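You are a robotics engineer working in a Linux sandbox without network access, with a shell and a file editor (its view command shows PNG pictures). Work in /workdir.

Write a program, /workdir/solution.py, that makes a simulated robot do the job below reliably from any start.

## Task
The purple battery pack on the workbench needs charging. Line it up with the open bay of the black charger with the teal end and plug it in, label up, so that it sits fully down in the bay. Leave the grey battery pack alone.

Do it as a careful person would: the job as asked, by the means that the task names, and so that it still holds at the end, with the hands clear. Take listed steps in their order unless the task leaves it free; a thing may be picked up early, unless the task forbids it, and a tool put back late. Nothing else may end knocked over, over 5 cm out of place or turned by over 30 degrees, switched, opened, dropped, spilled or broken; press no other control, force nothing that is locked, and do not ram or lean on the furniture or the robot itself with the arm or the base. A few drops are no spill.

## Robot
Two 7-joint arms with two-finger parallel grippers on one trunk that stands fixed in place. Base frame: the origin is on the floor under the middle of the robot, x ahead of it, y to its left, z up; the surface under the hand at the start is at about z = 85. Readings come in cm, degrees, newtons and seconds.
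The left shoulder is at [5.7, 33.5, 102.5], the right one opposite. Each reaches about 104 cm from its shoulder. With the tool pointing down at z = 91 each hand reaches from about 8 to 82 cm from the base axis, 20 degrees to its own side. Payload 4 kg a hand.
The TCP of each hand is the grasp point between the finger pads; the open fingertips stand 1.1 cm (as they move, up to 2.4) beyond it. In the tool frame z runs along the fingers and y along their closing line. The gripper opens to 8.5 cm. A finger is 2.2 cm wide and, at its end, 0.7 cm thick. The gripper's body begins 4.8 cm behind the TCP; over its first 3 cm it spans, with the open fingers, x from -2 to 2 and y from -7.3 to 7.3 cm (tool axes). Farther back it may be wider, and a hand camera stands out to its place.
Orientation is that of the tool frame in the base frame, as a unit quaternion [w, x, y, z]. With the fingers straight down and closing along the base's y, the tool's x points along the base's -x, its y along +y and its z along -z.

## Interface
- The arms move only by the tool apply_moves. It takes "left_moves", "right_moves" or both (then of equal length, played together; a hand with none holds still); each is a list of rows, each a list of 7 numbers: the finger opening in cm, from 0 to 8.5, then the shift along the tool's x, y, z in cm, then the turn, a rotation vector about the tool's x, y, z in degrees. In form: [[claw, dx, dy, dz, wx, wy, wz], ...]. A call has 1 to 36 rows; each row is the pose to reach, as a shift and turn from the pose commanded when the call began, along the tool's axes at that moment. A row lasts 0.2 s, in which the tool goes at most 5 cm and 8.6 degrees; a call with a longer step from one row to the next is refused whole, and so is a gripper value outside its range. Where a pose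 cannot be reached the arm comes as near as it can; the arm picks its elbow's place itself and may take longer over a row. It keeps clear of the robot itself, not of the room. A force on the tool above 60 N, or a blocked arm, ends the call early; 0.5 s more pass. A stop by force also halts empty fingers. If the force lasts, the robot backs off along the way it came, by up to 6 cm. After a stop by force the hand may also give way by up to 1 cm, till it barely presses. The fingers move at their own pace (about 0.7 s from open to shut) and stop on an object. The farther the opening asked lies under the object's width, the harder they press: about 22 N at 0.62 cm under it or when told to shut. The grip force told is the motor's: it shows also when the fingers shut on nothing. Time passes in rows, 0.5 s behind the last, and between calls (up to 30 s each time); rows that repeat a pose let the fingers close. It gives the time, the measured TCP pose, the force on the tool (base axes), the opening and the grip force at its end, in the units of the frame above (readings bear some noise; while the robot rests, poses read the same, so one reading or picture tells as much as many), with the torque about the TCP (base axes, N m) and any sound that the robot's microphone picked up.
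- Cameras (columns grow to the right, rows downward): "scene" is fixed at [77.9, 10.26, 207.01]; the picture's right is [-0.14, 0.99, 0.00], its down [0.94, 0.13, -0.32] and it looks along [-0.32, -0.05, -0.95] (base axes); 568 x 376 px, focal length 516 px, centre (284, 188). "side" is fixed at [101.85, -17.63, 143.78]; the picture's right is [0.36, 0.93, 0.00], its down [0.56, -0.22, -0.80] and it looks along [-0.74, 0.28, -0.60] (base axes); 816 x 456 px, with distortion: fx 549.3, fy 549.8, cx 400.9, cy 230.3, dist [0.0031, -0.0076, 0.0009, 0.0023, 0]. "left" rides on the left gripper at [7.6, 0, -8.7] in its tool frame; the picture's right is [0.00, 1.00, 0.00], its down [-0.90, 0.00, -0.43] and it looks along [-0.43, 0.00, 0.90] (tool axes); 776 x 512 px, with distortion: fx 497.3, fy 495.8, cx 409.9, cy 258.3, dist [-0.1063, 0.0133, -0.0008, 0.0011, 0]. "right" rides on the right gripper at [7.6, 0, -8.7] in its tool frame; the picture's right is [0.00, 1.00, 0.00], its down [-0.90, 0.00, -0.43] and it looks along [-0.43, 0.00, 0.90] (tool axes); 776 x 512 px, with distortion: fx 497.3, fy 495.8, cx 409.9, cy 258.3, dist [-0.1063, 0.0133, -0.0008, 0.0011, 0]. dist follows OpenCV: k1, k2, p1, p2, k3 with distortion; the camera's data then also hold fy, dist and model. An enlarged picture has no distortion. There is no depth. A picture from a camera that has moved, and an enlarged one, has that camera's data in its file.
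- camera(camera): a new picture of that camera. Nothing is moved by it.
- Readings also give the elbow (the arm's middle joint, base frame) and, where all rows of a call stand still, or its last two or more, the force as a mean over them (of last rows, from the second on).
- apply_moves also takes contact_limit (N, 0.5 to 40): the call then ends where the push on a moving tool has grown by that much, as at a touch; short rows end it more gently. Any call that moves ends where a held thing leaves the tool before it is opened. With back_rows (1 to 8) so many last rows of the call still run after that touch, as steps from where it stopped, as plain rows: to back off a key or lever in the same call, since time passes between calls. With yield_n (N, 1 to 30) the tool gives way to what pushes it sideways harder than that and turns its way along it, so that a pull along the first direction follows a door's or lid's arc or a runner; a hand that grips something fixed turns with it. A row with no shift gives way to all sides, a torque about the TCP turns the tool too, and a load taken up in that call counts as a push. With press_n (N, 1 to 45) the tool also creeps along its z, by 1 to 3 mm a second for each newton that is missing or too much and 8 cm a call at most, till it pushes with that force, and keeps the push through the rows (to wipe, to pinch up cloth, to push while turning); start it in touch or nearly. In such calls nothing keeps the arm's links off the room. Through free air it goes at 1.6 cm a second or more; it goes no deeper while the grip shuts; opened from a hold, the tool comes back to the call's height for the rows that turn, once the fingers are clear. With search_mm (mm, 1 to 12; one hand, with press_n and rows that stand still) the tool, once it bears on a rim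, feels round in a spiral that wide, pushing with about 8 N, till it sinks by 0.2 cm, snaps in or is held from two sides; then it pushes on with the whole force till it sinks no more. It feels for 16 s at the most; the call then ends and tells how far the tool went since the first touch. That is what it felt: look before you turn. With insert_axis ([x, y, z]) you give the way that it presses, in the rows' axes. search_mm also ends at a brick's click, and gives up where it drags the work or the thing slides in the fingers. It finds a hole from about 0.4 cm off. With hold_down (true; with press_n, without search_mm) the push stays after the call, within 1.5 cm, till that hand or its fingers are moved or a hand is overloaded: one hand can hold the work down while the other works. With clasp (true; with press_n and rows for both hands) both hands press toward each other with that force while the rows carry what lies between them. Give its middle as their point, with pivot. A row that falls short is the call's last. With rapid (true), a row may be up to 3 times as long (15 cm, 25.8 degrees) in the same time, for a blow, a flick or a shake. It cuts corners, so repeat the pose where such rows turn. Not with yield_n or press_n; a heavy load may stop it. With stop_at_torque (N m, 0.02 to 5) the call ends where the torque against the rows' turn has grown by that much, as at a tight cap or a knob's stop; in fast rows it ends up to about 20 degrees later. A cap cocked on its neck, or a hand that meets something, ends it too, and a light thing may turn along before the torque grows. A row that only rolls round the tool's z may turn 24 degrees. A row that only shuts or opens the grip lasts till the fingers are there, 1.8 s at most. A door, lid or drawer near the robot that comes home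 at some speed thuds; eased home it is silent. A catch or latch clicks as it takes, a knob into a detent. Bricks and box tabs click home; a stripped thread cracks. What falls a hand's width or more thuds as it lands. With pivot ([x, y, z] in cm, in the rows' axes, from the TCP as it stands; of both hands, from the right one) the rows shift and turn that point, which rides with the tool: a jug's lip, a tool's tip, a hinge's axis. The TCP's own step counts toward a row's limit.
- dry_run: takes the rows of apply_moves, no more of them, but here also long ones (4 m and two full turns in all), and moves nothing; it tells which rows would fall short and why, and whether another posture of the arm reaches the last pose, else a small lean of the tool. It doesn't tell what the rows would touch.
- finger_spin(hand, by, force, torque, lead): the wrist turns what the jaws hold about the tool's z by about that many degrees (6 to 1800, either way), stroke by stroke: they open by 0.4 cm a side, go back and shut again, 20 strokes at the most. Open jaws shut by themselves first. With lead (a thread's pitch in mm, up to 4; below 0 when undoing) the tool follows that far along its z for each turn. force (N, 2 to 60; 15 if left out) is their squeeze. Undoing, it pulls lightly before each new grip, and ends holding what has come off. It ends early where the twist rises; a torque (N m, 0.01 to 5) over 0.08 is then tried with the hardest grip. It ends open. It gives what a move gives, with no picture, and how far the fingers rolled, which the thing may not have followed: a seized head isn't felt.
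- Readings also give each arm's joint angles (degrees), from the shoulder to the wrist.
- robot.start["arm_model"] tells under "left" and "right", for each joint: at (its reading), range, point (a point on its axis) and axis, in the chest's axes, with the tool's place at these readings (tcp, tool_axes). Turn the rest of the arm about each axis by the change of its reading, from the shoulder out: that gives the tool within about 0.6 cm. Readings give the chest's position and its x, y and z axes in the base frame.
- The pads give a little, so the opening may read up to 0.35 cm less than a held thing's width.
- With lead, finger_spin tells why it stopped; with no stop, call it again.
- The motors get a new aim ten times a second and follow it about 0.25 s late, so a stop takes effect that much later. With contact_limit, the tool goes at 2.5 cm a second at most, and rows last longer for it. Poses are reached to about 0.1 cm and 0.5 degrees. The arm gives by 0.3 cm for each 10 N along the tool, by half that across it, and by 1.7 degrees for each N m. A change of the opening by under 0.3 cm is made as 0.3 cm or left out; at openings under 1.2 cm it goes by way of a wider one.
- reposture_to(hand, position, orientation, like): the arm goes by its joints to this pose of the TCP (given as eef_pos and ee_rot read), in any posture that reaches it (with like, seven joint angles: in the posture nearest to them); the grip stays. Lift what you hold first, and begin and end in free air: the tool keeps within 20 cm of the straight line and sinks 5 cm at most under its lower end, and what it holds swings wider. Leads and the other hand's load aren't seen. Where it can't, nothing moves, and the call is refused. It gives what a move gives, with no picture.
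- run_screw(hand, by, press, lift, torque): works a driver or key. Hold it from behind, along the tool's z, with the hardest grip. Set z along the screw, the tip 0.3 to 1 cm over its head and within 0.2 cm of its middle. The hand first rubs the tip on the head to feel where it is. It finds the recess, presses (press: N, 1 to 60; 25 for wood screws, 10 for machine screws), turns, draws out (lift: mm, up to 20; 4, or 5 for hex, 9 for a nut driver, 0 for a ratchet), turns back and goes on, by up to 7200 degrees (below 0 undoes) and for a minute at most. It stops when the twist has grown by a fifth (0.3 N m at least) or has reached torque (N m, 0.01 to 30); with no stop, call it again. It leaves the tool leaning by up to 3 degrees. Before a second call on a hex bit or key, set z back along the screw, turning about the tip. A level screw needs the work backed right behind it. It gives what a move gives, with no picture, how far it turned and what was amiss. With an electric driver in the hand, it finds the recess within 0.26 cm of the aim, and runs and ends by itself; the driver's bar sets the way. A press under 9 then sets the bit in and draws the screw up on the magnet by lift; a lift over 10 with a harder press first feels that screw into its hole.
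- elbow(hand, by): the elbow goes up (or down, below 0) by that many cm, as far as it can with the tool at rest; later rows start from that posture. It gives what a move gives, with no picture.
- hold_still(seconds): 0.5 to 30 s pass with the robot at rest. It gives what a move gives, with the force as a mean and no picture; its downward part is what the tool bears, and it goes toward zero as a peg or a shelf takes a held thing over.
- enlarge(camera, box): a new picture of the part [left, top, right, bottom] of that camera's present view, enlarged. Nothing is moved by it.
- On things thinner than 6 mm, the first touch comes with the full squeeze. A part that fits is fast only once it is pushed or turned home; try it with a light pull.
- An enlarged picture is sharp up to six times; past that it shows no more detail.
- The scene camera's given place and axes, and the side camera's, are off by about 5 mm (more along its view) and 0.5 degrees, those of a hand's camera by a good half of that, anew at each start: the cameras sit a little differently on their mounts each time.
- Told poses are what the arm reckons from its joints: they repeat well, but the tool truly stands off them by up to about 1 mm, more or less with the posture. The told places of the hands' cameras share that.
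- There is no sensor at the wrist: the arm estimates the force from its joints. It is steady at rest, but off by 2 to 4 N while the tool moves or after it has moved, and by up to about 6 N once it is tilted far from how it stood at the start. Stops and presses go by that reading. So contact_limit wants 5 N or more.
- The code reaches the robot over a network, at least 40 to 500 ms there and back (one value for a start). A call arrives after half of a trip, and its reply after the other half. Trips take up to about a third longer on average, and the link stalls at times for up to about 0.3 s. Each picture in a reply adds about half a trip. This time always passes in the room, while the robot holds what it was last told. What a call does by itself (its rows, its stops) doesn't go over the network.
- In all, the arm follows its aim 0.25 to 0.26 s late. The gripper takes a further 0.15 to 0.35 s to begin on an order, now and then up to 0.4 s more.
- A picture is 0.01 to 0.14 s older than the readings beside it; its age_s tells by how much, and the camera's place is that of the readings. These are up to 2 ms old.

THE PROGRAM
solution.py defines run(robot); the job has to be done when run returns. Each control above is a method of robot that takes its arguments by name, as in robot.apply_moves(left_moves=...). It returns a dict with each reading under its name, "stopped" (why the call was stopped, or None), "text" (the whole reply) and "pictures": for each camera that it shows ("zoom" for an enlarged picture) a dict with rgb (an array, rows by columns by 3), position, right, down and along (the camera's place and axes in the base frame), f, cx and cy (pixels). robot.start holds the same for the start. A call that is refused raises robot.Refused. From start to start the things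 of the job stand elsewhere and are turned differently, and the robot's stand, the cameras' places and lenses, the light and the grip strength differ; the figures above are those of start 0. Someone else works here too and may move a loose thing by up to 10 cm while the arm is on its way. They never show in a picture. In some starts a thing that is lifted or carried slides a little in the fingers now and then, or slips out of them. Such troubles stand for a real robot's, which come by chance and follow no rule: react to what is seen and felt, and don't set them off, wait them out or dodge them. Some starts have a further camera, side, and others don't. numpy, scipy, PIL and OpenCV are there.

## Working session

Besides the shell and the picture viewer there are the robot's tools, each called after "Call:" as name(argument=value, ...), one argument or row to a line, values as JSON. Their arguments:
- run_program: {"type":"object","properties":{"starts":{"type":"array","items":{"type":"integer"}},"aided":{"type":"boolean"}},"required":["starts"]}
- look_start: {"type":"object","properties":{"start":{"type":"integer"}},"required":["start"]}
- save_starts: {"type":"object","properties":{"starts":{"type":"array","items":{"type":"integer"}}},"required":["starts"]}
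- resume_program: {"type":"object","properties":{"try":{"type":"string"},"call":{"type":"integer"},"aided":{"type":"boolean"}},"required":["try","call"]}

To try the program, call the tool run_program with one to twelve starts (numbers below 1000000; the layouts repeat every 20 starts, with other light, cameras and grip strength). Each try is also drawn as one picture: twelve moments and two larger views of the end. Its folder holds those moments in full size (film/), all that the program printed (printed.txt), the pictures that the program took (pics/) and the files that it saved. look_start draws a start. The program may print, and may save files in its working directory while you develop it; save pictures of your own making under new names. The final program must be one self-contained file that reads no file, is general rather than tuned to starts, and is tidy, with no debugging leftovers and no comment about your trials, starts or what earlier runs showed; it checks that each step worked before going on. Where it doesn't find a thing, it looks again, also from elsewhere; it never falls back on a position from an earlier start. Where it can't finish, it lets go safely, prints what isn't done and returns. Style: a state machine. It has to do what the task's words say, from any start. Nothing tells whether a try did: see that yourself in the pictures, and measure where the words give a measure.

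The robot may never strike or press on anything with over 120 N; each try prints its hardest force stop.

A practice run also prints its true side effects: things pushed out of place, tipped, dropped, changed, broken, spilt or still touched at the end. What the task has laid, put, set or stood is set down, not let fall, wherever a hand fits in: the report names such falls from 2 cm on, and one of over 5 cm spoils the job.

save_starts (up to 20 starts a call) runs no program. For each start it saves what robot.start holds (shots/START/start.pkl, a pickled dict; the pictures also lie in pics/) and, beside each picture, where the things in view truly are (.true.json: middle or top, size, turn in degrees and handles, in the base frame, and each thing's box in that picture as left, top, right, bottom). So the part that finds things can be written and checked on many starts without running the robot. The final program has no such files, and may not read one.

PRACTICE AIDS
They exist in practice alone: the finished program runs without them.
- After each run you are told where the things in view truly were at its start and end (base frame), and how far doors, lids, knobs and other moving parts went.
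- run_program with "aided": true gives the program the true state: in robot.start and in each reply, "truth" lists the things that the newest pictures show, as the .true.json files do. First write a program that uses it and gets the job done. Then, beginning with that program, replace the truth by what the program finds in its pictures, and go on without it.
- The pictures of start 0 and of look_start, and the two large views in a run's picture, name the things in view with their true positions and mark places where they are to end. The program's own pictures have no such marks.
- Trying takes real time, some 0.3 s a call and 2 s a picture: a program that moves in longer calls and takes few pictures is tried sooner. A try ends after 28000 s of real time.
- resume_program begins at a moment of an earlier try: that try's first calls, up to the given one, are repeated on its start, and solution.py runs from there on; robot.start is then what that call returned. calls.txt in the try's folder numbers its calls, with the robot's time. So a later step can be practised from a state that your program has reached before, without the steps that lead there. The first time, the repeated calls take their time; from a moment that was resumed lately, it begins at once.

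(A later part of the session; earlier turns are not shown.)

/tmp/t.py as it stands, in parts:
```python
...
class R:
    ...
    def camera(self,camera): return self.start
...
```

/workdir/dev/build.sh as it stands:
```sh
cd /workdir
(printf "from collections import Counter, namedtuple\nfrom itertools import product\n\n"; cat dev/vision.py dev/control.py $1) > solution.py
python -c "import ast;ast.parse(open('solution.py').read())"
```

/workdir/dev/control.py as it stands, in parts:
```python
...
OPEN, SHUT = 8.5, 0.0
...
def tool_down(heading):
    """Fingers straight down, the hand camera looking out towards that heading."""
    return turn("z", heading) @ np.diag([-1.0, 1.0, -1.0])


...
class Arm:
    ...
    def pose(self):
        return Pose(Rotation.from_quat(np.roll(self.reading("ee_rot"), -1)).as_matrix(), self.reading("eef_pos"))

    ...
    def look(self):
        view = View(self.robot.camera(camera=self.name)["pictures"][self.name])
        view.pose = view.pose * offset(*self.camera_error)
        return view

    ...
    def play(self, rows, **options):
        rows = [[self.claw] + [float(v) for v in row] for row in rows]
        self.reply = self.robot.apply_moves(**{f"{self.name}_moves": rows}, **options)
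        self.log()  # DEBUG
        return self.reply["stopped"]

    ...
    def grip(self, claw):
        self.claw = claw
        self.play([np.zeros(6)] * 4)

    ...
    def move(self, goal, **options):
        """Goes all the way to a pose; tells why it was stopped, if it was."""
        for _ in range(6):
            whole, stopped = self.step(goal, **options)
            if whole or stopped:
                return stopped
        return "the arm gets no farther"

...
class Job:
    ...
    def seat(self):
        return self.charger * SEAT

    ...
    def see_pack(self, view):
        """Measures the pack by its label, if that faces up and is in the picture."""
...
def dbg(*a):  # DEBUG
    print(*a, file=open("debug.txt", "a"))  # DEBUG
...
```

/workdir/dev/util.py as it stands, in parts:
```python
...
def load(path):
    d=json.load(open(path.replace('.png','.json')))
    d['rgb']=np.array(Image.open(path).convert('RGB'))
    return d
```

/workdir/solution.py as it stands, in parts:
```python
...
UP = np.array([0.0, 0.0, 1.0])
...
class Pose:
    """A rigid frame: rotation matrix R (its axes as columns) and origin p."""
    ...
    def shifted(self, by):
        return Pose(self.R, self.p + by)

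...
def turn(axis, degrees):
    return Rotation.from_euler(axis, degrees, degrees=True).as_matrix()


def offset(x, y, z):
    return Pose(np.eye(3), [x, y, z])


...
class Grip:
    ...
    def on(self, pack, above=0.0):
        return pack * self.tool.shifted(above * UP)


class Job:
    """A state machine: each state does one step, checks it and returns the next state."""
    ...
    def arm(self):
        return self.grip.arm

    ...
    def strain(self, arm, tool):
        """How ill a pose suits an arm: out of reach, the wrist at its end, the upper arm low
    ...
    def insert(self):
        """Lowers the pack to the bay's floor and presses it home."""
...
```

```bash
cd /workdir && sed -n 420,680p dev/control.py
```

```text
            if np.linalg.norm(error) > 2:
                return self.survey
            arm.camera_error += error
            charger = levelled(poses[1]).shifted(cameras[1] @ error)
            if not self.sighted_by and gap(charger, self.charger)[0] < 3:
                self.pack = self.pack.shifted(charger.p - self.charger.p)
            self.charger = charger
        elif not self.sighted_by:
            return self.survey
        self.sighted_by.add(arm)
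        return self.plan

    def inspect(self):
        """Looks at the pack from two sides to tell how it lies."""
        arm, silhouettes = self.arm, []
        self.pack = at_height(levelled(self.pack), BENCH + 7)
        self.rise(arm)
        for swing in (-65, 65):
            heading = arm.bearing(Pose(tool_down(0), self.pack.p)) + 180 + swing
            arm.move(arm.view_pose(heading, self.pack.p, 28))
            view = arm.look()
            if self.see_pack(view):
                return self.verify if self.is_seated() else self.plan
            silhouettes.append(find_silhouette(view, "purplish", self.pack.p, 18))
            if silhouettes[-1] is None:
                return self.survey
            self.pack = offset(*silhouettes[-1].place)
        body = fit_body(silhouettes)
        if body is None:
            return self.survey
        (self.lie, self.pack), self.glimpsed = body, False
        self.failed.clear()
        return self.plan

    def approach(self):
        """Hovers over the pack until it is seen to lie still, square under the open fingers."""
        arm, hover = self.arm, self.grip.on(self.pack, HOVER)
        if abs(arm.spin_to(hover)) > 30:
            for heading in (heading_of(arm.pose), heading_of(hover)):
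                over_charger = Pose(tool_down(heading), self.charger.at([-2, 0, 12]))
                if not arm.is_at(over_charger, 5, 10):
                    arm.move(over_charger)
        if np.linalg.norm((hover.p - arm.pose.p)[:2]) > 4:
            arm.move(hover.shifted(3 * UP + 0.25 * (self.seat.p - hover.p) * [1, 1, 0]))
        for _ in range(5):
            hover, before = self.grip.on(self.pack, HOVER), self.pack
            if arm.move(hover, contact_limit=TOUCH + 4) or not arm.is_at(hover, 1.0, 5):
                self.failed.add(self.grip)
                return self.plan
            view = arm.look()
            if self.lie is UPRIGHT:
                there = self.see_pack(view)
            else:
                silhouette = find_silhouette(view, "purplish", self.pack.p, 10)
                there = silhouette is not None and silhouette.misfit(self.lie, self.pack) < 0.7
                dbg("    misfit", silhouette and silhouette.misfit(self.lie, self.pack))  # DEBUG
            if not there:
                return self.relocate
            distance, angle = gap(self.pack, before)
            if distance > 2 or angle > 10:
                self.failed.clear()
                return self.plan
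            if distance < 0.2 and angle < 1.5:
                dbg("    room", round(self.finger_room(self.pack), 2))  # DEBUG
                return self.grasp if self.finger_room(self.pack) > 0.2 else self.make_room
        return self.relocate

    def relocate(self):
        """Looks for the pack again from where the hand is, and failing that from farther off."""
        self.robot.hold_still(seconds=1.0)
        if not self.see_pack(self.arm.look()):
            self.arm.move(self.arm.pose.shifted(3 * UP))
            return self.inspect
        return self.verify if self.is_seated() else self.plan

    def make_room(self):
        """Pushes the pack by one of its ends to where both fingers fit down beside it."""
        arm, pack, size, pushes = self.arm, levelled(self.pack), self.lie.size, []
        lead = 0.8
        least = min(self.space_round(pack, size, snags=False), 0) - 0.1
        for end in (1, -1):
            behind = pack * offset(end * ((size[0] + FINGER[0]) / 2 + lead), 0, 0)
            if self.space_round(behind, [FINGER[0], PUSH_OPENING + 2 * FINGER[1]]) < 0.2:
                continue
            for slant in (-20, 0, 20):
                for length in np.arange(1.5, 7.1, 0.5):
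                    way = -end * length * turn("z", pack.yaw + slant)[:, 0]
                    if self.space_round(pack.shifted(way), size, snags=False) < least:
                        break
                    if self.finger_room(pack.shifted(way)) > 0.7:
                        start = self.grip.on(behind)
                        stray = gap(pack.shifted(way), self.free_place or self.charger)[0]
                        pushes.append((length + 0.5 * stray + self.strain(arm, start), start,
                                       start.shifted(way - end * lead * pack.R[:, 0])))
                        break
        if not pushes:
            self.snags = self.snags[:0]
            return self.grasp
        _, start, end = min(pushes, key=lambda push: push[0])
        dbg("    push", show(start), show(end))  # DEBUG
        arm.grip(PUSH_OPENING)
        if not (arm.move(start.shifted(HOVER * UP), contact_limit=TOUCH + 4) or arm.move(start, contact_limit=TOUCH)):
            arm.move(end, contact_limit=2 * TOUCH)
            self.pack = pack.shifted(arm.pose.p - start.p)
            arm.move(arm.pose.shifted(0.1 * (start.p - end.p)))
        else:
            self.snags = np.r_[self.snags, [start.p]]
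        arm.move(at_height(arm.pose, start.p[2] + HOVER), speed=10)
        arm.grip(OPEN)
        return self.plan if self.lie is UPRIGHT else self.inspect

    def grasp(self):
        """Lowers the fingers round the pack, sees that it is still between them and shuts them."""
        arm, hover = self.arm, self.arm.pose
        touched = arm.move(self.grip.on(self.pack), contact_limit=TOUCH)
        pack = self.track_pack(arm.look(), self.pack, STILL)
        dbg("    between", show(pack))  # DEBUG
        if pack is None:
            self.failed.add(self.grip)
        else:
            off = self.grip.on(pack).inverse() * arm.pose
            if abs(off.p[0]) < 0.6 and abs(off.p[1]) < 0.5 and off.p[2] > -0.9 and abs(off.yaw) < 4:
                arm.grip(SHUT)
                if abs(arm.reading("opening") - self.lie.width) < 0.5:
                    self.held = arm.pose.inverse() * pack
                    if self.free_place is None or pack.p[2] < BENCH + self.lie.height + 0.5:
                        self.free_place = levelled(pack)
                    return self.lift
                arm.grip(OPEN)
            elif touched and gap(pack, self.pack)[0] < 0.5:
                tips = arm.pose.at([[0, side * (OPEN + FINGER[1]) / 2, 0] for side in (1, -1)])
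                self.snags = np.r_[self.snags, tips]
        arm.move(hover, speed=10)
        return self.plan if self.lie is UPRIGHT else self.inspect

    def lift(self):
        """Lifts the pack straight up to just over the charger's top."""
        if self.see_held() is None:
            return self.put_back
        self.bring_pack(at_height(self.pack, max(self.carry_height, self.pack.p[2] + 1)), speed=10)
        return self.put_back if self.see_held() is None else self.carry

    def carry(self):
        """Brings the pack over the bay and turns it there, a stretch at a time."""
        for yaw in (self.pack.yaw, self.target.yaw):
            for _ in range(6):
                whole, stopped = self.arm.step(self.over_bay(yaw) * self.held.inverse())
                if self.see_held() is None or stopped:
                    return self.put_back
                if whole:
                    break
        return self.align if self.lie is UPRIGHT else self.tip_over

    def tip_over(self):
        """Rests a tumbled pack on its lower edge, past its balance, and lets it sink over one finger."""
        arm, target = self.arm, self.target
        for height in (CHARGER_HEIGHT + CLEARANCE, 3):
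            stopped = self.bring_pack(target.shifted(height * UP), speed=12)
            if self.see_held() is None or stopped:
                return self.put_back
        self.bring_pack(target.shifted(-UP), contact_limit=TOUCH)
        arm.move(arm.pose.shifted(0.4 * UP))
        arm.grip(min(self.lie.width + 2, OPEN))
        self.held = None
        arm.move(arm.pose * offset(0, 0, -4), speed=3)
        arm.move(arm.pose.shifted(8 * UP))
        arm.grip(OPEN)
        return self.inspect

    def align(self):
        """Brings the pack's foot square over the bay's mouth, by what the hand camera sees."""
        for _ in range(6):
            view = self.see_held()
            if view is None:
                return self.put_back
            charger = track_label(view, CHARGER, self.charger, STANDING)
            if charger is not None:
                self.charger = levelled(charger)
            mouth = self.seat.shifted(2.9 * UP)
            off, angle = (mouth.inverse() * self.pack).p, gap(mouth, self.pack)[1]
            aside = np.abs(off[:2]).max()
            dbg("    off", off.round(2), round(angle, 1), "charger", show(charger))  # DEBUG
            if aside < 0.12 and abs(off[2]) < 0.3 and angle < 1:
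                return self.insert
            self.bring_pack(at_height(mouth, self.carry_height) if aside > 1 or angle > 6 else mouth, speed=6)
        return self.insert if aside < 0.3 else self.put_back

    def insert(self):
        """Lowers the pack to the bay's floor and presses it home."""
        arm = self.arm
        touched = self.bring_pack(self.seat.shifted(-0.9 * UP), speed=2.5, contact_limit=TOUCH)
        if self.see_held() is None:
            return self.put_back
        off = self.seat.inverse() * self.pack
        dbg("    off", show(off))  # DEBUG
        if -0.4 < off.p[2] < 0.8 and off.tilt < 6:
            arm.play([np.zeros(6)] * 8, press_n=14, insert_axis=(arm.pose.R.T @ -UP).tolist())
            return self.release
        self.bring_pack(at_height(self.pack, self.carry_height), speed=6)
        return self.align if touched and self.visits["insert"] % 2 else self.put_back

    def release(self):
        self.let_go()
        return self.verify

    def verify(self):
        """Measures the pack against the charger once the fingers are off it."""
        arm, heading = self.arm, self.charger.yaw + self.grip.heading
        arm.move(arm.view_pose(heading, self.seat.p, 19))
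        if not self.see_pack(arm.look()):
            return self.inspect
        arm.move(arm.view_pose(heading, self.charger.p, 22))
        charger = track_label(arm.look(), CHARGER, self.charger, STANDING)
        dbg("    charger", show(charger))  # DEBUG
        if charger is not None:
            self.charger = levelled(charger)
        return self.finish if self.is_seated() else self.plan

    def recover(self):
        """The pack has slipped out: frees the hand and looks where it lies."""
        print("The pack slipped out of the fingers.")
        self.pack, self.held = self.arm.pose * self.held, None
        self.arm.move(self.arm.pose.shifted(2 * UP))
        self.arm.grip(OPEN)
        return self.relocate

    def put_back(self):
        """Stands the pack on the bench again, to begin afresh."""
        self.set_down()
        return self.inspect

    def finish(self):
        self.clear_away(self.arm)
        print("The purple pack sits fully down in the charger, label up, its arrow to the teal end.")

    def give_up(self):
        if self.held is not None:
            self.set_down()
        for arm in self.arms:
            self.clear_away(arm)
        return self.report_failure

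    def report_failure(self):
        print("Not done: the purple pack is not seated in the charger.")


def dbg(*a):  # DEBUG
    print(*a, file=open("debug.txt", "a"))  # DEBUG
# DEBUG
# DEBUG
def show(P):  # DEBUG
    np.set_printoptions(suppress=True)  # DEBUG
    return None if P is None else f"{P.p.round(2)} {Rotation.from_matrix(P.R).as_euler('xyz', degrees=True).round(1)}"  # DEBUG
# DEBUG
# DEBUG
def run(robot):
    Job(robot).run()
```

```bash
cd /workdir && cat dev/h_drop.py dev/h_resume.py dev/hs.py dev/lg.py dev/summ.py dev/mont.py dev/util.py; ls runs | tail -30
```

```text
import json
SCENARIOS = ["edge", "bay", "any", "edge", "bay"]
class Dropper(Job):
    """Practice only: lets the pack go at awkward places, then the job has to go on."""
    def __init__(self, robot):
        super().__init__(robot)
        self.rng = np.random.default_rng(int(abs(robot.start["right_eef_pos"][0] * 1000 + robot.start["left_eef_pos"][1] * 77)) + SEED)
        self.todo = list(SCENARIOS)

    def tell(self):
        rep = self.robot.camera(camera=self.arm.name)
        things = rep["truth"]["things"] if isinstance(rep["truth"], dict) else rep["truth"]
        for t in things:
            if "purple" in t["name"]:
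                dbg("TRUTH", (np.array(t["centre"]) - self.seat.p * [1, 1, 0]).round(1), "yaw", t["yaw"], "tilt", t["tilt"])

    def plan(self):
        if self.grip is not None and self.sighted_by:
            self.tell()
        return super().plan()

    def carry(self):
        if not self.todo or (self.lie is not UPRIGHT and self.todo[0] != "any"):
            return super().carry()
        kind, arm, rng = self.todo.pop(0), self.arm, self.rng
        self.visits.clear()
        self.bring_pack(self.over_bay(self.pack.yaw))
        yaw, y = self.pack.yaw + rng.uniform(-25, 25), rng.uniform(-1.5, 1.5)
        if kind == "edge":
            x = rng.uniform(1.5, 4.5)
        elif kind == "bay":
            x, yaw, y = rng.uniform(-9, -3), self.charger.yaw + rng.choice([0, 0, 180]) + rng.uniform(-20, 20), rng.uniform(-2.5, 2.5)
        elif kind == "any":
            x = rng.choice([rng.uniform(1.5, 4), rng.uniform(-8, -3)])
        else:
            x, y, yaw = PLACES[kind](rng, self)
        if abs(arm.wrist_roll(Pose(turn("z", yaw), self.seat.p) * self.held.inverse())) > 160:
            yaw += 180
        self.bring_pack(self.over_bay(yaw))
        goal = at_height(Pose(turn("z", yaw), self.charger.at([x, y, 0])), self.carry_height)
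        self.bring_pack(goal)
        dbg("DROP", kind, self.lie.size, round(x + 7.2, 1), round(y, 1), round(wrap(yaw - self.charger.yaw)))
        if kind in PLACES and arm.reading("opening") > 4:
            self.bring_pack(at_height(goal, BENCH + self.lie.height - 1), contact_limit=TOUCH)
            self.pack = arm.pose * self.held
            arm.grip(self.lie.width + 0.6)
            self.held = None
            arm.move(arm.pose.shifted(6 * UP))
            arm.grip(OPEN)
            return self.survey
        arm.grip(OPEN)
        return self.recover

    def tip_over(self):
        dbg("TIP", self.lie.size, self.lie.facing)
        return super().tip_over()


def against(rng, job):
    yaw = rng.choice([90, -90]) + rng.uniform(-12, 12)
    return 2.25 + 3.3 * abs(np.sin(np.radians(yaw))) + max(1.2 * abs(np.cos(np.radians(yaw))) + 1.3, 4.65 * abs(np.cos(np.radians(yaw))) + 0.2), rng.uniform(-3, 3), yaw

PLACES = {"against": against,
          "far": lambda rng, job: (rng.uniform(14, 17), rng.uniform(-2, 2), rng.uniform(-180, 180)),
          "sander": lambda rng, job: (rng.uniform(8, 13), rng.uniform(7, 9), rng.uniform(-180, 180))}
SEED = 1

def run(robot):
    Dropper(robot).run()


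def run(robot):
    for name in ("left", "right", "scene"):
        robot.start["pictures"][name] = robot.camera(camera=name)["pictures"][name]
    Job(robot).run()
import sys,glob,re
short={'survey':'SV','plan':'','sight_charger':'sc','inspect':'INS','approach':'a','grasp':'g','lift':'l','carry':'c','recover':'REC','relocate':'r','align':'al','insert':'in','release':'','verify':'v','finish':'FINISH','tip_over':'TIP','make_room':'ROOM','put_back':'PUTBACK'}
for d in sorted(glob.glob(f'runs/{sys.argv[1]}_start*')):
    out=[];last=None
    for l in open(d+'/debug.txt'):
        l=l.strip()
        if l.startswith('State:'): out.append(short.get(l[7:],l[7:]))
        elif l.startswith('DROP'): out.append('\n   '+l+':')
        elif l.startswith('TRUTH') and l!=last: out.append('<'+re.sub(r'\s+',' ',l[6:])+'>'); last=l
        elif 'out of reach' in l: out.append('!reach')
        elif re.search(r'force on the tool (was|rose|above)|blocked|above 60',l): out.append('!FORCE')
    print(d[5:],re.sub(' +',' ',' '.join(out)))
import sys,re
# lg.py dir pattern nth count
L=open(sys.argv[1]+'/debug.txt').read().split('\n')
i=[k for k,l in enumerate(L) if sys.argv[2] in l][int(sys.argv[3])]
b=int(sys.argv[5]) if len(sys.argv)>5 else 0
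for l in L[max(i-b,0):i+int(sys.argv[4])]:
    l=re.sub(r'\(\w+ hand\)|the commanded pose is now the measured one|approached as far as the arm can|None \[\]|the force on the tool','',l)
    print(re.sub(r'\s+',' ',l)[:260])
import sys,glob,re,numpy as np
for d in sorted(glob.glob(f'runs/{sys.argv[1]}_start*'),key=lambda d:int(d.split('start')[1])):
    t=open(d+'/debug.txt').read()
    st=[s[:5] for s in re.findall(r'State: (\w+)',t)]
    seq=' '.join(st).replace('surve plan sight plan','~').replace('grasp lift carry align inser relea verif finis','OK').replace('grasp lift recov reloc plan','SLIP').replace('appro','a')
    grips=[g for g in re.findall(r'grip (\w+ \d+ \d+) [-\d]',t)]
    cx=float(re.findall(r'charger \[ ?([\d.]+)',t)[-1])
    head=[]
    for m in re.finditer(r' E \[([-\d.]+), ([-\d.]+), ([-\d.]+)\]',t):
        x,y,z=map(float,m.groups()); ex,ez=x-5.8,z-102.5
        if ex>15: head.append(((cx-26.2-5.8)*ez-2*ex)/np.hypot(ex,ez)-6.3)
    notes=set(re.findall(r'(blocked|leant|out of reach|None in grip|between None|pack None|charger None\n(?=    [\d]|State: surv)|reposture|push )',t))
    sl=[float(x) for x in re.findall(r'in grip \[ ?[-\d.]+ +[-\d.]+ +([-\d.]+)',t)]
    print(d.split('start')[1],seq,'|',grips[-1],'| head %.1f'%min(head),'slide %.1f'%min(sl or [0]),re.findall(r'error (\[.*\])',t)[-1:],(re.findall(r'seat (.*)',t) or [''])[-1],notes or '')
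import sys
from PIL import Image, ImageDraw
out=sys.argv[1]; cols=int(sys.argv[2]); w=int(sys.argv[3]); fs=sys.argv[4:]
h=w*512//776
W=Image.new('RGB',(w*cols,h*((len(fs)+cols-1)//cols)))
for j,f in enumerate(fs):
    im=Image.open(f).convert('RGB'); im.thumbnail((w,h)) if im.width>w else None
    ImageDraw.Draw(im).text((3,3),'/'.join(f.split('/')[-3:]),fill=(255,255,0))
    W.paste(im,((j%cols)*w,(j//cols)*h))
W.save(out)
import json, sys, numpy as np
from PIL import Image
sys.path.insert(0,'/workdir')
from solution import *
def load(path):
    d=json.load(open(path.replace('.png','.json')))
    d['rgb']=np.array(Image.open(path).convert('RGB'))
    return d
009_start207
009_start208
009_start212
009_start213
009_start215
009_start217
009_start218
010_start3
011_start0
011_start1
011_start10
011_start11
011_start12
011_start2
011_start4
011_start5
011_start6
011_start7
011_start8
011_start9
012_start205
013_start205
014_start2
014_start7
015_start0
015_start13
015_start3
015_start4
015_start6
015_start8
```

View /workdir/start0/pics/000_side.png

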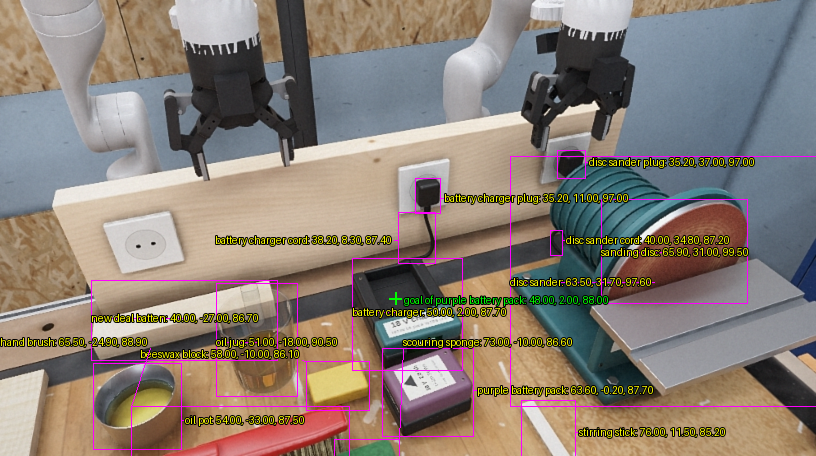

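View /workdir/start0/pics/000_scene.png

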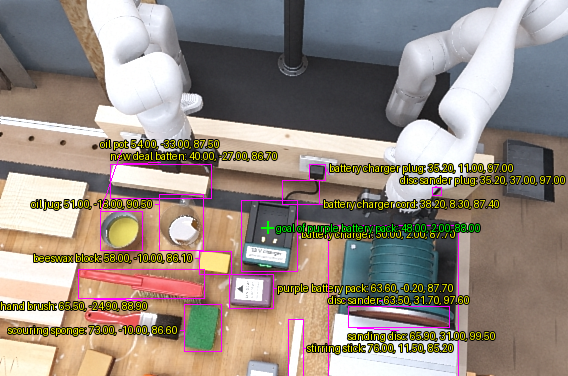

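```bash
cd /workdir && python dev/hs.py 015 | cut -c1-900; python dev/hs.py 014 | cut -c1-900
```

```text
015_start0 SV sc <[15.6 -2.2 87.7] yaw 4.0 tilt 0> a g l c 
 DROP edge [9.3 6.6 5.4] 11.7 -0.9 -103: REC r INS <[15.9 -1.3 88.3] yaw -56.0 tilt 90> a g l REC r INS <[15.9 -1.2 88.3] yaw 157.0 tilt 90> a g l c TIP INS <[28. 0.3 88.3] yaw -177.0 tilt 90> sc <[23.3 -1.8 88.3] yaw -177.0 tilt 90> a g !FORCE INS !reach a ROOM INS !reach !reach a !FORCE a !reach a !reach a !FORCE a !FORCE a ROOM !reach !FORCE INS !reach !reach a ROOM g INS !reach a ROOM INS !reach <[23.3 -1.9 88.3] yaw -177.0 tilt 90> a !FORCE a !reach a !reach a ROOM !reach !FORCE INS !reach a !FORCE a !reach a !reach a ROOM g !FORCE INS !reach a ROOM INS !reach <[23.3 -2. 88.3] yaw -177.0 tilt 90> a ROOM !reach !FORCE INS !reach a ROOM g !FORCE INS !reach a ROOM INS !reach !reach a ROOM !reach !FORCE INS !reach a !FORCE a !reach a !reach a ROOM g !FORCE INS !reach !reach give_up report_failure
015_start13 SV sc <[16. 1.7 87.7] yaw 176.0 tilt 0> a g l c 
 DROP edge [9.3 6.6 5.4] 9.8 -0.3 65: REC r INS <[16.5 -2.6 88.3] yaw 155.0 tilt 90> sc <[16.4 -2.6 88.3] yaw 155.0 tilt 90> a g l c TIP INS <[21.2 0.1 87.7] yaw 180.0 tilt 0> a g l c 
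 DROP bay [9.3 6.6 5.4] -0.9 -0.5 3: REC r v FINISH
015_start3 SV sc <[19.8 -0.6 87.7] yaw 37.0 tilt 0> a g l c 
 DROP edge [9.3 6.6 5.4] 9.1 0.5 -57: REC r <[ 9.1 0.5 93.2] yaw 34.0 tilt 0> a g l c 
 DROP bay [9.3 6.6 5.4] -0.9 0.5 175: REC r <[ 0.1 -0.1 90.8] yaw -90.0 tilt 0> a g l c 
 DROP any [9.3 6.6 5.4] 3.5 -0.2 -179: REC r <[ 1.6 -0.2 92.2] yaw -90.0 tilt 21> a g l c 
 DROP edge [9.3 6.6 5.4] 10.7 -0.5 170: REC r INS <[ 1.2 -0.1 92.1] yaw -90.0 tilt 19> a g l c 
 DROP bay [9.3 6.6 5.4] -1.1 -1.1 7: REC r <[-1.3 -1.1 92.7] yaw 97.0 tilt 0> a g l c al in v FINISH
015_start4 SV sc <[19.7 1.8 87.7] yaw 34.0 tilt 0> a r INS <[14.4 5.9 87.7] yaw 37.0 tilt 0> a g l c 
 DROP edge [9.3 6.6 5.4] 9.5 0.6 -51: REC r INS <[16.4 1.1 88.3] yaw 89.0 tilt 90> a g l c TIP INS <[21.3 0.2 87.7] yaw 0.0 tilt 0> a g l c 
 DROP bay [9.3 6.6 5.4] 0.5 -1.1 -18: REC r INS SV <[21.5 0.3 87.7] yaw 0.0 tilt 0> a g l c 
 DROP any [9.3 6.6 5.4] 10.5 0.6 -83: REC r <[13.6 0. 87.7] yaw -1.0 tilt 0> a ROOM <[14.7 4.2 87.7] yaw -1.0 tilt 0> a g l REC r <[15. 4.3 87.7] yaw 0.0 tilt 0> a g l c 
 DROP edge [9.3 6.6 5.4] 10.8 -0.6 -113: REC r INS <[16.1 -3.2 88.3] yaw -10.0 tilt 90> a g l c TIP INS <[24.3 0. 87.7] yaw 0.0 tilt 0> a g l c 
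 DROP bay [9.3 6.6 5.4] 1.1 -2.4 -160: REC r INS <[12.9 -0.4 87.7] yaw 4.0 tilt 0> a ROOM <[14.8 -5.5 87.7] yaw 4.0 tilt 0> a g l c al in v FINISH
015_start6 SV sc <[13.5 11.1 87.7] yaw -89.0 tilt 0> a g l c 
 DROP edge [9.3 6.6 5.4] 11.6 -0.9 162: REC r INS <[18.4 -2.1 89.6] yaw -107.0 tilt 90> sc <[18.4 -2.2 89.6] yaw -107.0 tilt 90> a g l c TIP INS <[21.4 0.2 87.7] yaw -89.0 tilt 0> a g l c 
 DROP bay [9.3 6.6 5.4] -1.4 -1.0 0: REC r <[-0.1 -0.1 91.7] yaw 91.0 tilt 12> a g l c 
 DROP any [9.3 6.6 5.4] 9.1 -1.5 0: REC r INS <[18.1 0. 89.6] yaw 82.0 tilt 90> a g l c TIP INS <[20.6 -0.1 87.7] yaw 95.0 tilt 0> a g l c 
 DROP edge [9.3 6.6 5.4] 9.8 0.7 -11: REC r INS <[17.6 -1. 89.6] yaw 93.0 tilt 90> a g l c TIP INS <[21.2 0.2 87.7] yaw 91.0 tilt 0> a g l c 
 DROP bay [9.3 6.6 5.4] 4.0 -2.4 -1: REC r <[ 2.9 -2.2 93. ] yaw 86.0 tilt 4> a g l c al in v FINISH
015_start8 SV sc <[19.5 0. 87.7] yaw 94.0 tilt 0> a g l REC r <[19.6 0.7 87.7] yaw 101.0 tilt 0> a g l REC r <[19.5 0.7 87.7] yaw 101.0 tilt 0> a g l REC r <[19.6 0.7 87.7] yaw 101.0 tilt 0> a g l c 
 DROP edge [9.3 6.6 5.4] 9.3 -0.3 6: REC r INS <[17.6 2.2 89.6] yaw 83.0 tilt 90> a g l c TIP REC r INS <[26.4 0. 90.1] yaw 91.0 tilt 140> a !reach !reach sc <[26.5 0.1 90.1] yaw 91.0 tilt 140> a !reach !reach a !reach !reach a !reach !reach a !reach !reach a !reach !reach a !reach !reach a !reach !reach a !reach !reach a !reach !reach a !reach !reach a !reach !reach a !reach !reach a !reach !reach a !reach !reach a !reach !reach a !reach !reach a !reach !reach a !reach !reach a !reach !reach a !reach !reach a !reach !reach a !reach !reach a !reach !reach a !reach !reach a !reach !reach a !reach !reach a !reach !reach give_up report_failure
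014_start2 SV sc <[17.6 2.5 87.7] yaw 98.0 tilt 0> a g l c 
 DROP edge [9.3 6.6 5.4] 8.7 1.2 17: REC r <[ 8.9 1.2 93.2] yaw 107.0 tilt 0> a g l c 
 DROP bay [9.3 6.6 5.4] 3.7 -1.7 -6: REC r <[ 2.6 -1.5 93. ] yaw 84.0 tilt 4> a g l c 
 DROP any [9.3 6.6 5.4] 11.2 0.1 7: REC r INS <[19.4 2.8 89.6] yaw 98.0 tilt 90> a g l c TIP INS <[20.9 -0.3 87.7] yaw 96.0 tilt 0> a g l c 
 DROP edge [9.3 6.6 5.4] 10.2 1.5 -16: REC r INS <[18.2 0.5 89.6] yaw 88.0 tilt 90> a g l c TIP INS <[21.2 -0.1 87.7] yaw 92.0 tilt 0> a g l c 
 DROP bay [9.3 6.6 5.4] 1.4 -2.2 -174: REC r <[ 0.7 -2.2 93. ] yaw -87.0 tilt 3> a g l c al in v FINISH
014_start7 SV sc <[19.7 -2.5 87.7] yaw -63.0 tilt 0> a g l c 
 DROP edge [9.3 6.6 5.4] 11.0 -0.3 -164: REC r INS <[17.6 -0.1 89.6] yaw -89.0 tilt 90> a r INS <[15.8 4.7 89.6] yaw -89.0 tilt 90> a g l c TIP INS <[21.3 -0. 87.7] yaw -90.0 tilt 0> a g l c 
 DROP bay [9.3 6.6 5.4] 1.7 -0.1 9: REC r <[ 0.7 -0.1 92. ] yaw 91.0 tilt 18> a g l c 
 DROP any [9.3 6.6 5.4] 1.5 -0.4 25: REC r <[ 0. 0.2 91.7] yaw 89.0 tilt 18> a g l c 
 DROP edge [9.3 6.6 5.4] 10.3 0.8 -17: REC r INS <[17.4 -0.5 89.6] yaw 94.0 tilt 90> a g l c TIP !reach !reach INS !reach <[20.8 -0.3 87.7] yaw 90.0 tilt 0> a !reach !reach g l c 
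 DROP bay [9.3 6.6 5.4] 2.5 1.5 17: REC r <[ 0.4 1. 92.7] yaw 125.0 tilt 22> a g l c al in v FINISH !reach !reach !reach
```

```bash
cd /workdir && ls runs/015_start0 runs/009_start218 | head -40; cat runs/009_start218/printed.txt | head; ls shots | head -30; cat > /tmp/stat.py <<'E'
import glob,re,numpy as np
for d in sorted(glob.glob('runs/00[3-9]_start*')):
    try: t=open(d+'/debug.txt').read()
    except: 
        try: t=open(d+'/printed.txt').read()
        except: continue
    t=t.split('State: lift')[0]
    ps=[np.array(m.split(),float) for m in re.findall(r'pack \[([-\d. ]+)\]',t)]
    cs=[np.array(m.split(),float) for m in re.findall(r'charger \[([-\d. ]+)\]',t)]
    if not ps or not cs: continue
    bay=cs[-1][:2]-[7.2,0]
    a,b=ps[0][:2]-bay,ps[-1][:2]-bay
    if np.linalg.norm(a-b)>2.5: print(d,bay.round(0),a.round(1),b.round(1),(b-a).round(1))
E
python /tmp/stat.py
```

```text
runs/009_start218:
calls.txt
debug.txt
film
film.png
pics
printed.txt
solution.py

runs/015_start0:
calls.txt
debug.txt
film
film.png
pics
printed.txt
solution.py
The purple pack sits fully down in the charger, label up, its arrow to the teal end.
0
1
10
11
12
13
14
15
16
17
18
19
2
3
4
5
6
7
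8
9
runs/004_start0 [48.  2.] [15.2 -1.4] [12.8 -3.3] [-2.3 -1.9]
runs/004_start10 [43. -3.] [18.2 -1.8] [0.4 0. ] [-17.8   1.8]
runs/004_start15 [48. -8.] [17.5  0.1] [ 0.6 -0.2] [-16.9  -0.3]
runs/004_start19 [49. -3.] [18.9  2.3] [ 0.5 -0.2] [-18.5  -2.5]
runs/007_start101 [48. -3.] [18.7  1. ] [ 0.5 -0. ] [-18.2  -1.1]
runs/007_start102 [48. -3.] [17.7  2.3] [0.4 0. ] [-17.2  -2.3]
runs/007_start104 [48. -8.] [19.9  1.8] [0.6 0. ] [-19.3  -1.7]
runs/007_start105 [48. -3.] [17.3  2.3] [0.4 0. ] [-17.   -2.3]
runs/007_start106 [48. -3.] [13.6  9.1] [ 0.4 -0.1] [-13.2  -9.3]
runs/007_start107 [43.  2.] [18.6 -2.4] [ 0.4 -0.1] [-18.2   2.3]
runs/007_start109 [48. -3.] [16.4 -0.1] [0.5 0.1] [-15.9   0.2]
runs/007_start114 [48. -8.] [22.5 -0.8] [ 0.5 -0. ] [-22.1   0.8]
runs/007_start116 [48. -3.] [ 3.7 11.8] [ 0.4 -0. ] [ -3.3 -11.8]
runs/009_start206 [48. -3.] [13.5 10.1] [ 8.4 13.2] [-5.  3.]
runs/009_start208 [43. -3.] [20.6 -0. ] [25.1 -2.2] [ 4.5 -2.2]
runs/009_start215 [48. -8.] [18.  -1.1] [22.7 -2.2] [ 4.8 -1.1]
runs/009_start218 [43. -3.] [18.3  0.4] [23.2 -1.2] [ 5.  -1.6]
```

```bash
cd /workdir && sh dev/build.sh && cat > dev/t_reach.py <<'E'
import sys,pickle
sys.path.insert(0,'/workdir')
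from solution import *
class R: pass
r=R(); r.start=pickle.load(open('shots/0/start.pkl','rb'))
job=Job(r)
import json,glob
for s in range(20):
    t=json.load(open(glob.glob(f'shots/{s}/pics/*scene.true.json')[0]))
    t=t['things'] if isinstance(t,dict) else t
    d={x['name']:x for x in t}
    c=d['battery charger']; p=d['purple battery pack']
    print(s,np.round(c['centre'],1),c['yaw'],np.round(p['centre'],1),p['yaw'])
for bay in ((48,2),(48,-8),(43,-3)):
    job.charger=offset(bay[0]+7.2,bay[1],90.5)
    print(bay)
    for x in (16,18,20,22,24,26,28):
        row=[]
        for yaw in range(0,180,15):
            job.pack=Pose(turn('z',yaw),[bay[0]+x,bay[1],90.4])
            def st(g):
                a=g.on(job.pack); return max(job.strain(g.arm,t) for t in (a,a.shifted(7.7*UP),g.on(job.seat)))
            g=min(job.grips,key=job.cost)
            row.append(f'{st(g):4.0f}{g.arm.name[0]}{g.lean:02d}')
        print(x,' '.join(row))
E
python dev/t_reach.py
```

```text
0 [50.   2.  87.7] 90.0 [63.6 -0.2 87.7] 4.0
1 [50.  -3.  87.7] 90.0 [67.  -0.7 87.7] -1.0
2 [50.  -3.  87.7] 90.0 [65.5 -0.5 87.7] 98.0
3 [45.   2.  87.7] 90.0 [63.   1.4 87.7] 37.0
4 [50.  -8.  87.7] 90.0 [67.9 -6.3 87.7] 34.0
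5 [50.  -3.  87.7] 90.0 [66.5 -0.5 87.7] -30.0
6 [50.  -3.  87.7] 90.0 [61.5  8.  87.7] -89.0
7 [45.   2.  87.7] 90.0 [62.7 -0.4 87.7] -63.0
8 [45.  -3.  87.7] 90.0 [62.6 -2.9 87.7] 94.0
9 [50.  -3.  87.7] 90.0 [65.  -2.9 87.7] -92.0
10 [45.  -3.  87.7] 90.0 [60.9 -3.9 87.7] 38.0
11 [50.  -3.  87.7] 90.0 [66.3 -1.5 87.7] -166.0
12 [50.  -3.  87.7] 90.0 [65.9 -3.8 87.7] -48.0
13 [50.  -3.  87.7] 90.0 [64.  -1.3 87.7] 176.0
14 [50.  -8.  87.7] 90.0 [71.1 -9.  87.7] 150.0
15 [50.  -8.  87.7] 90.0 [65.4 -8.  87.7] 9.0
16 [50.  -3.  87.7] 90.0 [50.8  8.3 87.7] 94.0
17 [50.   2.  87.7] 90.0 [65.8  1.  87.7] 133.0
18 [45.  -3.  87.7] 90.0 [62.3 -2.9 87.7] -77.0
19 [50.  -3.  87.7] 90.0 [67.4 -0.6 87.7] 128.0
(48, 2)
16    0l00    0l00    0l00    0l00    0l00    0l00    0l00    0l00    0l00    0r00    0r00    0r00
18    0l00    0l00    0l00    0l00    0l00    0l00    0l00    0l00    0l00    0l00    0l00    0l00
20    0l10    0l10    0l10    0l10    0r10    0r10    0l10    0l10    0l10    0l10    0l10    0l10
22    0l10    0l10    0l10    0r10    1r10    0r20    0r20    0l10    0l10    0l10    0l10    0l10
24    0l10    0l20    0l20    0r20    0r20    0r20    0l30    0l20    0l20    0l10    0l10    0l10
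26    0l20    0l20    0r20    0r20    0r20    0r30   10l30    0l20    0l20    0l20    0l20    0l20
28    0l20    0l20    0r20    0r20    0r30    3r30   39l30    0l30    0l20    0l20    0l20    0l20
(48, -8)
16    0r00    0r00    0r00    0r00    0r00    0r00    0r00    0r00    0r00    0r00    0r00    0r00
18    0r00    0r00    0r00    0r00    0r00    0r00    0r00    0r00    0r00    0r00    0r00    0r00
20    0r00    0r00    0r00    0r00    0r00    0r00    0r00    0r00    0r00    0r00    0r00    0r00
22    0r10    0r10    0r10    0r10    0r10    0r10    0r10    1r10    0r10    0r10    0r10    0r10
24    0r10    0r10    0r10    0r10    0r10    0r10    0r20    4l30    0l20    0l20    0r10    0r10
26    0r10    0r10    0r10    0r10    0r20    0r20    3r30    4l30    4l30    0r20    0l20    0r10
28    0r20    0r20    0r20    0r20    0r20    0r30   29r30   30l30    4l30    0r30    0r20    0r20
(43, -3)
16    0r00    0l00    0l00    0l00    0l00    0l00    0l00    0l00    0l00    0r00    0r00    0r00
18    0r00    0l00    0l00    0l00    0l00    0l00    0l00    0l00    0l00    0r00    0r00    0r00
20    0r00    0r00    0r00    0r00    0r00    0r00    0r00    0r00    0r00    0r00    0r00    0r00
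22    1r00    1r00    1r00    1r00    1r00    1r00    1r00    1r00    1r00    1r00    1r00    1r00
24    0r10    0r10    0r10    0r10    0r10    0r10    1r10    0l20    1l10    0l10    0l10    0l10
26    0r10    0r10    0r10    0r10    1r10    0r20    3r20    1l20    0l20    0l20    0l20    0r10
28    0r20    0r20    0r20    0r20    0r20    0r30    8r20    1l30    1l20    0l20    0l20    0l20
```

```bash
cd /workdir && cat > dev/h_exp.py <<'E'


class Exp(Job):
    def tell(self):
        rep = self.robot.camera(camera="scene")
        things = rep["truth"]["things"] if isinstance(rep["truth"], dict) else rep["truth"]
        for t in things:
            if "purple" in t["name"]:
                dbg("TRUTH", (np.array(t["centre"]) - self.seat.p * [1, 1, 0]).round(1), "yaw", t["yaw"], "tilt", t["tilt"])

    def grasp(self):
        arm = self.arm
        for claw, press, way, lean in ((0, 10, [5, 0, 0], 0), (3, 10, [-5, 0, 0], 35), (3, 16, [0, 4, 0], 0), (0, 16, [0, -4, 0], 0), (0, 10, [4, 0, 0], 0), (0, 14, [-4, 0, 0], 35)):
            self.tell()
            arm.grip(claw)
            R = tool_down(180) @ turn("y", lean)
            top = Pose(R, self.pack.p)
            arm.move(top.shifted(5 * UP))
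            arm.move(top.shifted(0 * UP), contact_limit=6)
            start = arm.pose
            rows = [np.r_[start.R.T @ way * f, 0, 0, 0] for f in np.linspace(0, 1, 14)]
            dbg("DRAG", claw, press, way, lean)
            arm.play(rows, press_n=press, insert_axis=(start.R.T @ -UP).tolist())
            arm.move(arm.pose.shifted(6 * UP))
            arm.grip(OPEN)
            self.see_pack(arm.look())
        self.tell()


def run(robot):
    Exp(robot).run()
E
sh dev/build.sh dev/h_exp.py
```

```text
(no output)
```

Call:
run_program(
  starts=[3],
  aided=true,
)

```text
start 3: the program ran to its end; ended at 116 s after 62 calls; force stops 0; side effects: none; picture: runs/016_start3/film.png
truly, at the start (base frame, cm): purple battery pack middle [63.0, 1.4, 87.7], turned 37.0 degrees; charger bay top [43.0, 2.0, 88.0], turned 90.0 degrees; oil jug middle [46.0, -18.0, 90.5], turned -180.0 degrees; battery charger plug middle [30.2, 11.0, 97.0], turned 90.0 degrees; disc sander plug middle [30.2, 37.0, 97.0], turned 90.0 degrees; sanding disc middle [60.9, 31.0, 99.5], turned to -0.0 degrees (shut 0.0, open 360.0); disc sander middle [58.5, 31.7, 97.6], turned 90.0 degrees; hand brush middle [60.5, -24.9, 88.9], turned 90.0 degrees; new deal batten middle [35.0, -27.0, 86.7], turned 90.0 degrees; beeswax block middle [53.0, -10.0, 86.1], turned 90.0 degrees; oil pot middle [49.0, -33.0, 87.5], turned 90.0 degrees; battery charger middle [45.0, 2.0, 87.7], turned 90.0 degrees; battery charger cord middle [33.2, 8.3, 87.4]; disc sander cord middle [35.0, 34.8, 87.2]; scouring sponge middle [68.0, -10.0, 86.6]; paint brush middle [69.0, -26.0, 85.8], turned 90.0 degrees
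truly, at the end (base frame, cm): purple battery pack middle [63.5, 1.0, 87.7], turned 43.0 degrees; charger bay top [43.0, 2.0, 88.0], turned 90.0 degrees; scouring sponge middle [68.0, -10.0, 86.6]; stirring stick middle [71.0, 11.5, 85.2], turned 90.0 degrees; grey battery pack middle [78.0, 5.0, 87.7], turned 90.0 degrees; beeswax block middle [53.0, -10.0, 86.1], turned 90.0 degrees; battery charger middle [45.0, 2.0, 87.7], turned 90.0 degrees; hand brush middle [60.5, -24.9, 88.9], turned 90.0 degrees; moisture meter middle [82.0, -14.3, 86.3], turned 90.0 degrees; oil jug middle [46.0, -18.0, 90.5], turned -180.0 degrees; rough beech block middle [82.0, 19.0, 87.0], turned 90.0 degrees; moisture meter key middle [82.0, -18.2, 87.7], slid to -0.0 (shut 0.0, open 0.2); paint brush middle [69.0, -26.0, 85.8], turned 90.0 degrees; sanding disc middle [60.9, 31.0, 99.5], turned to -0.0 degrees (shut 0.0, open 360.0); disc sander middle [58.5, 31.7, 97.6], turned 90.0 degrees; battery charger cord middle [33.2, 8.3, 87.4]
truly, parts that move: sanding disc turns from 0 (shut) to 360 (open) degrees: -0 at the start, -0 to -0 on the way, -0 at the end; moisture meter key slides from 0 (shut) to 2 (open) mm: -0 at the start, -0 to -0 on the way, -0 at the end
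```

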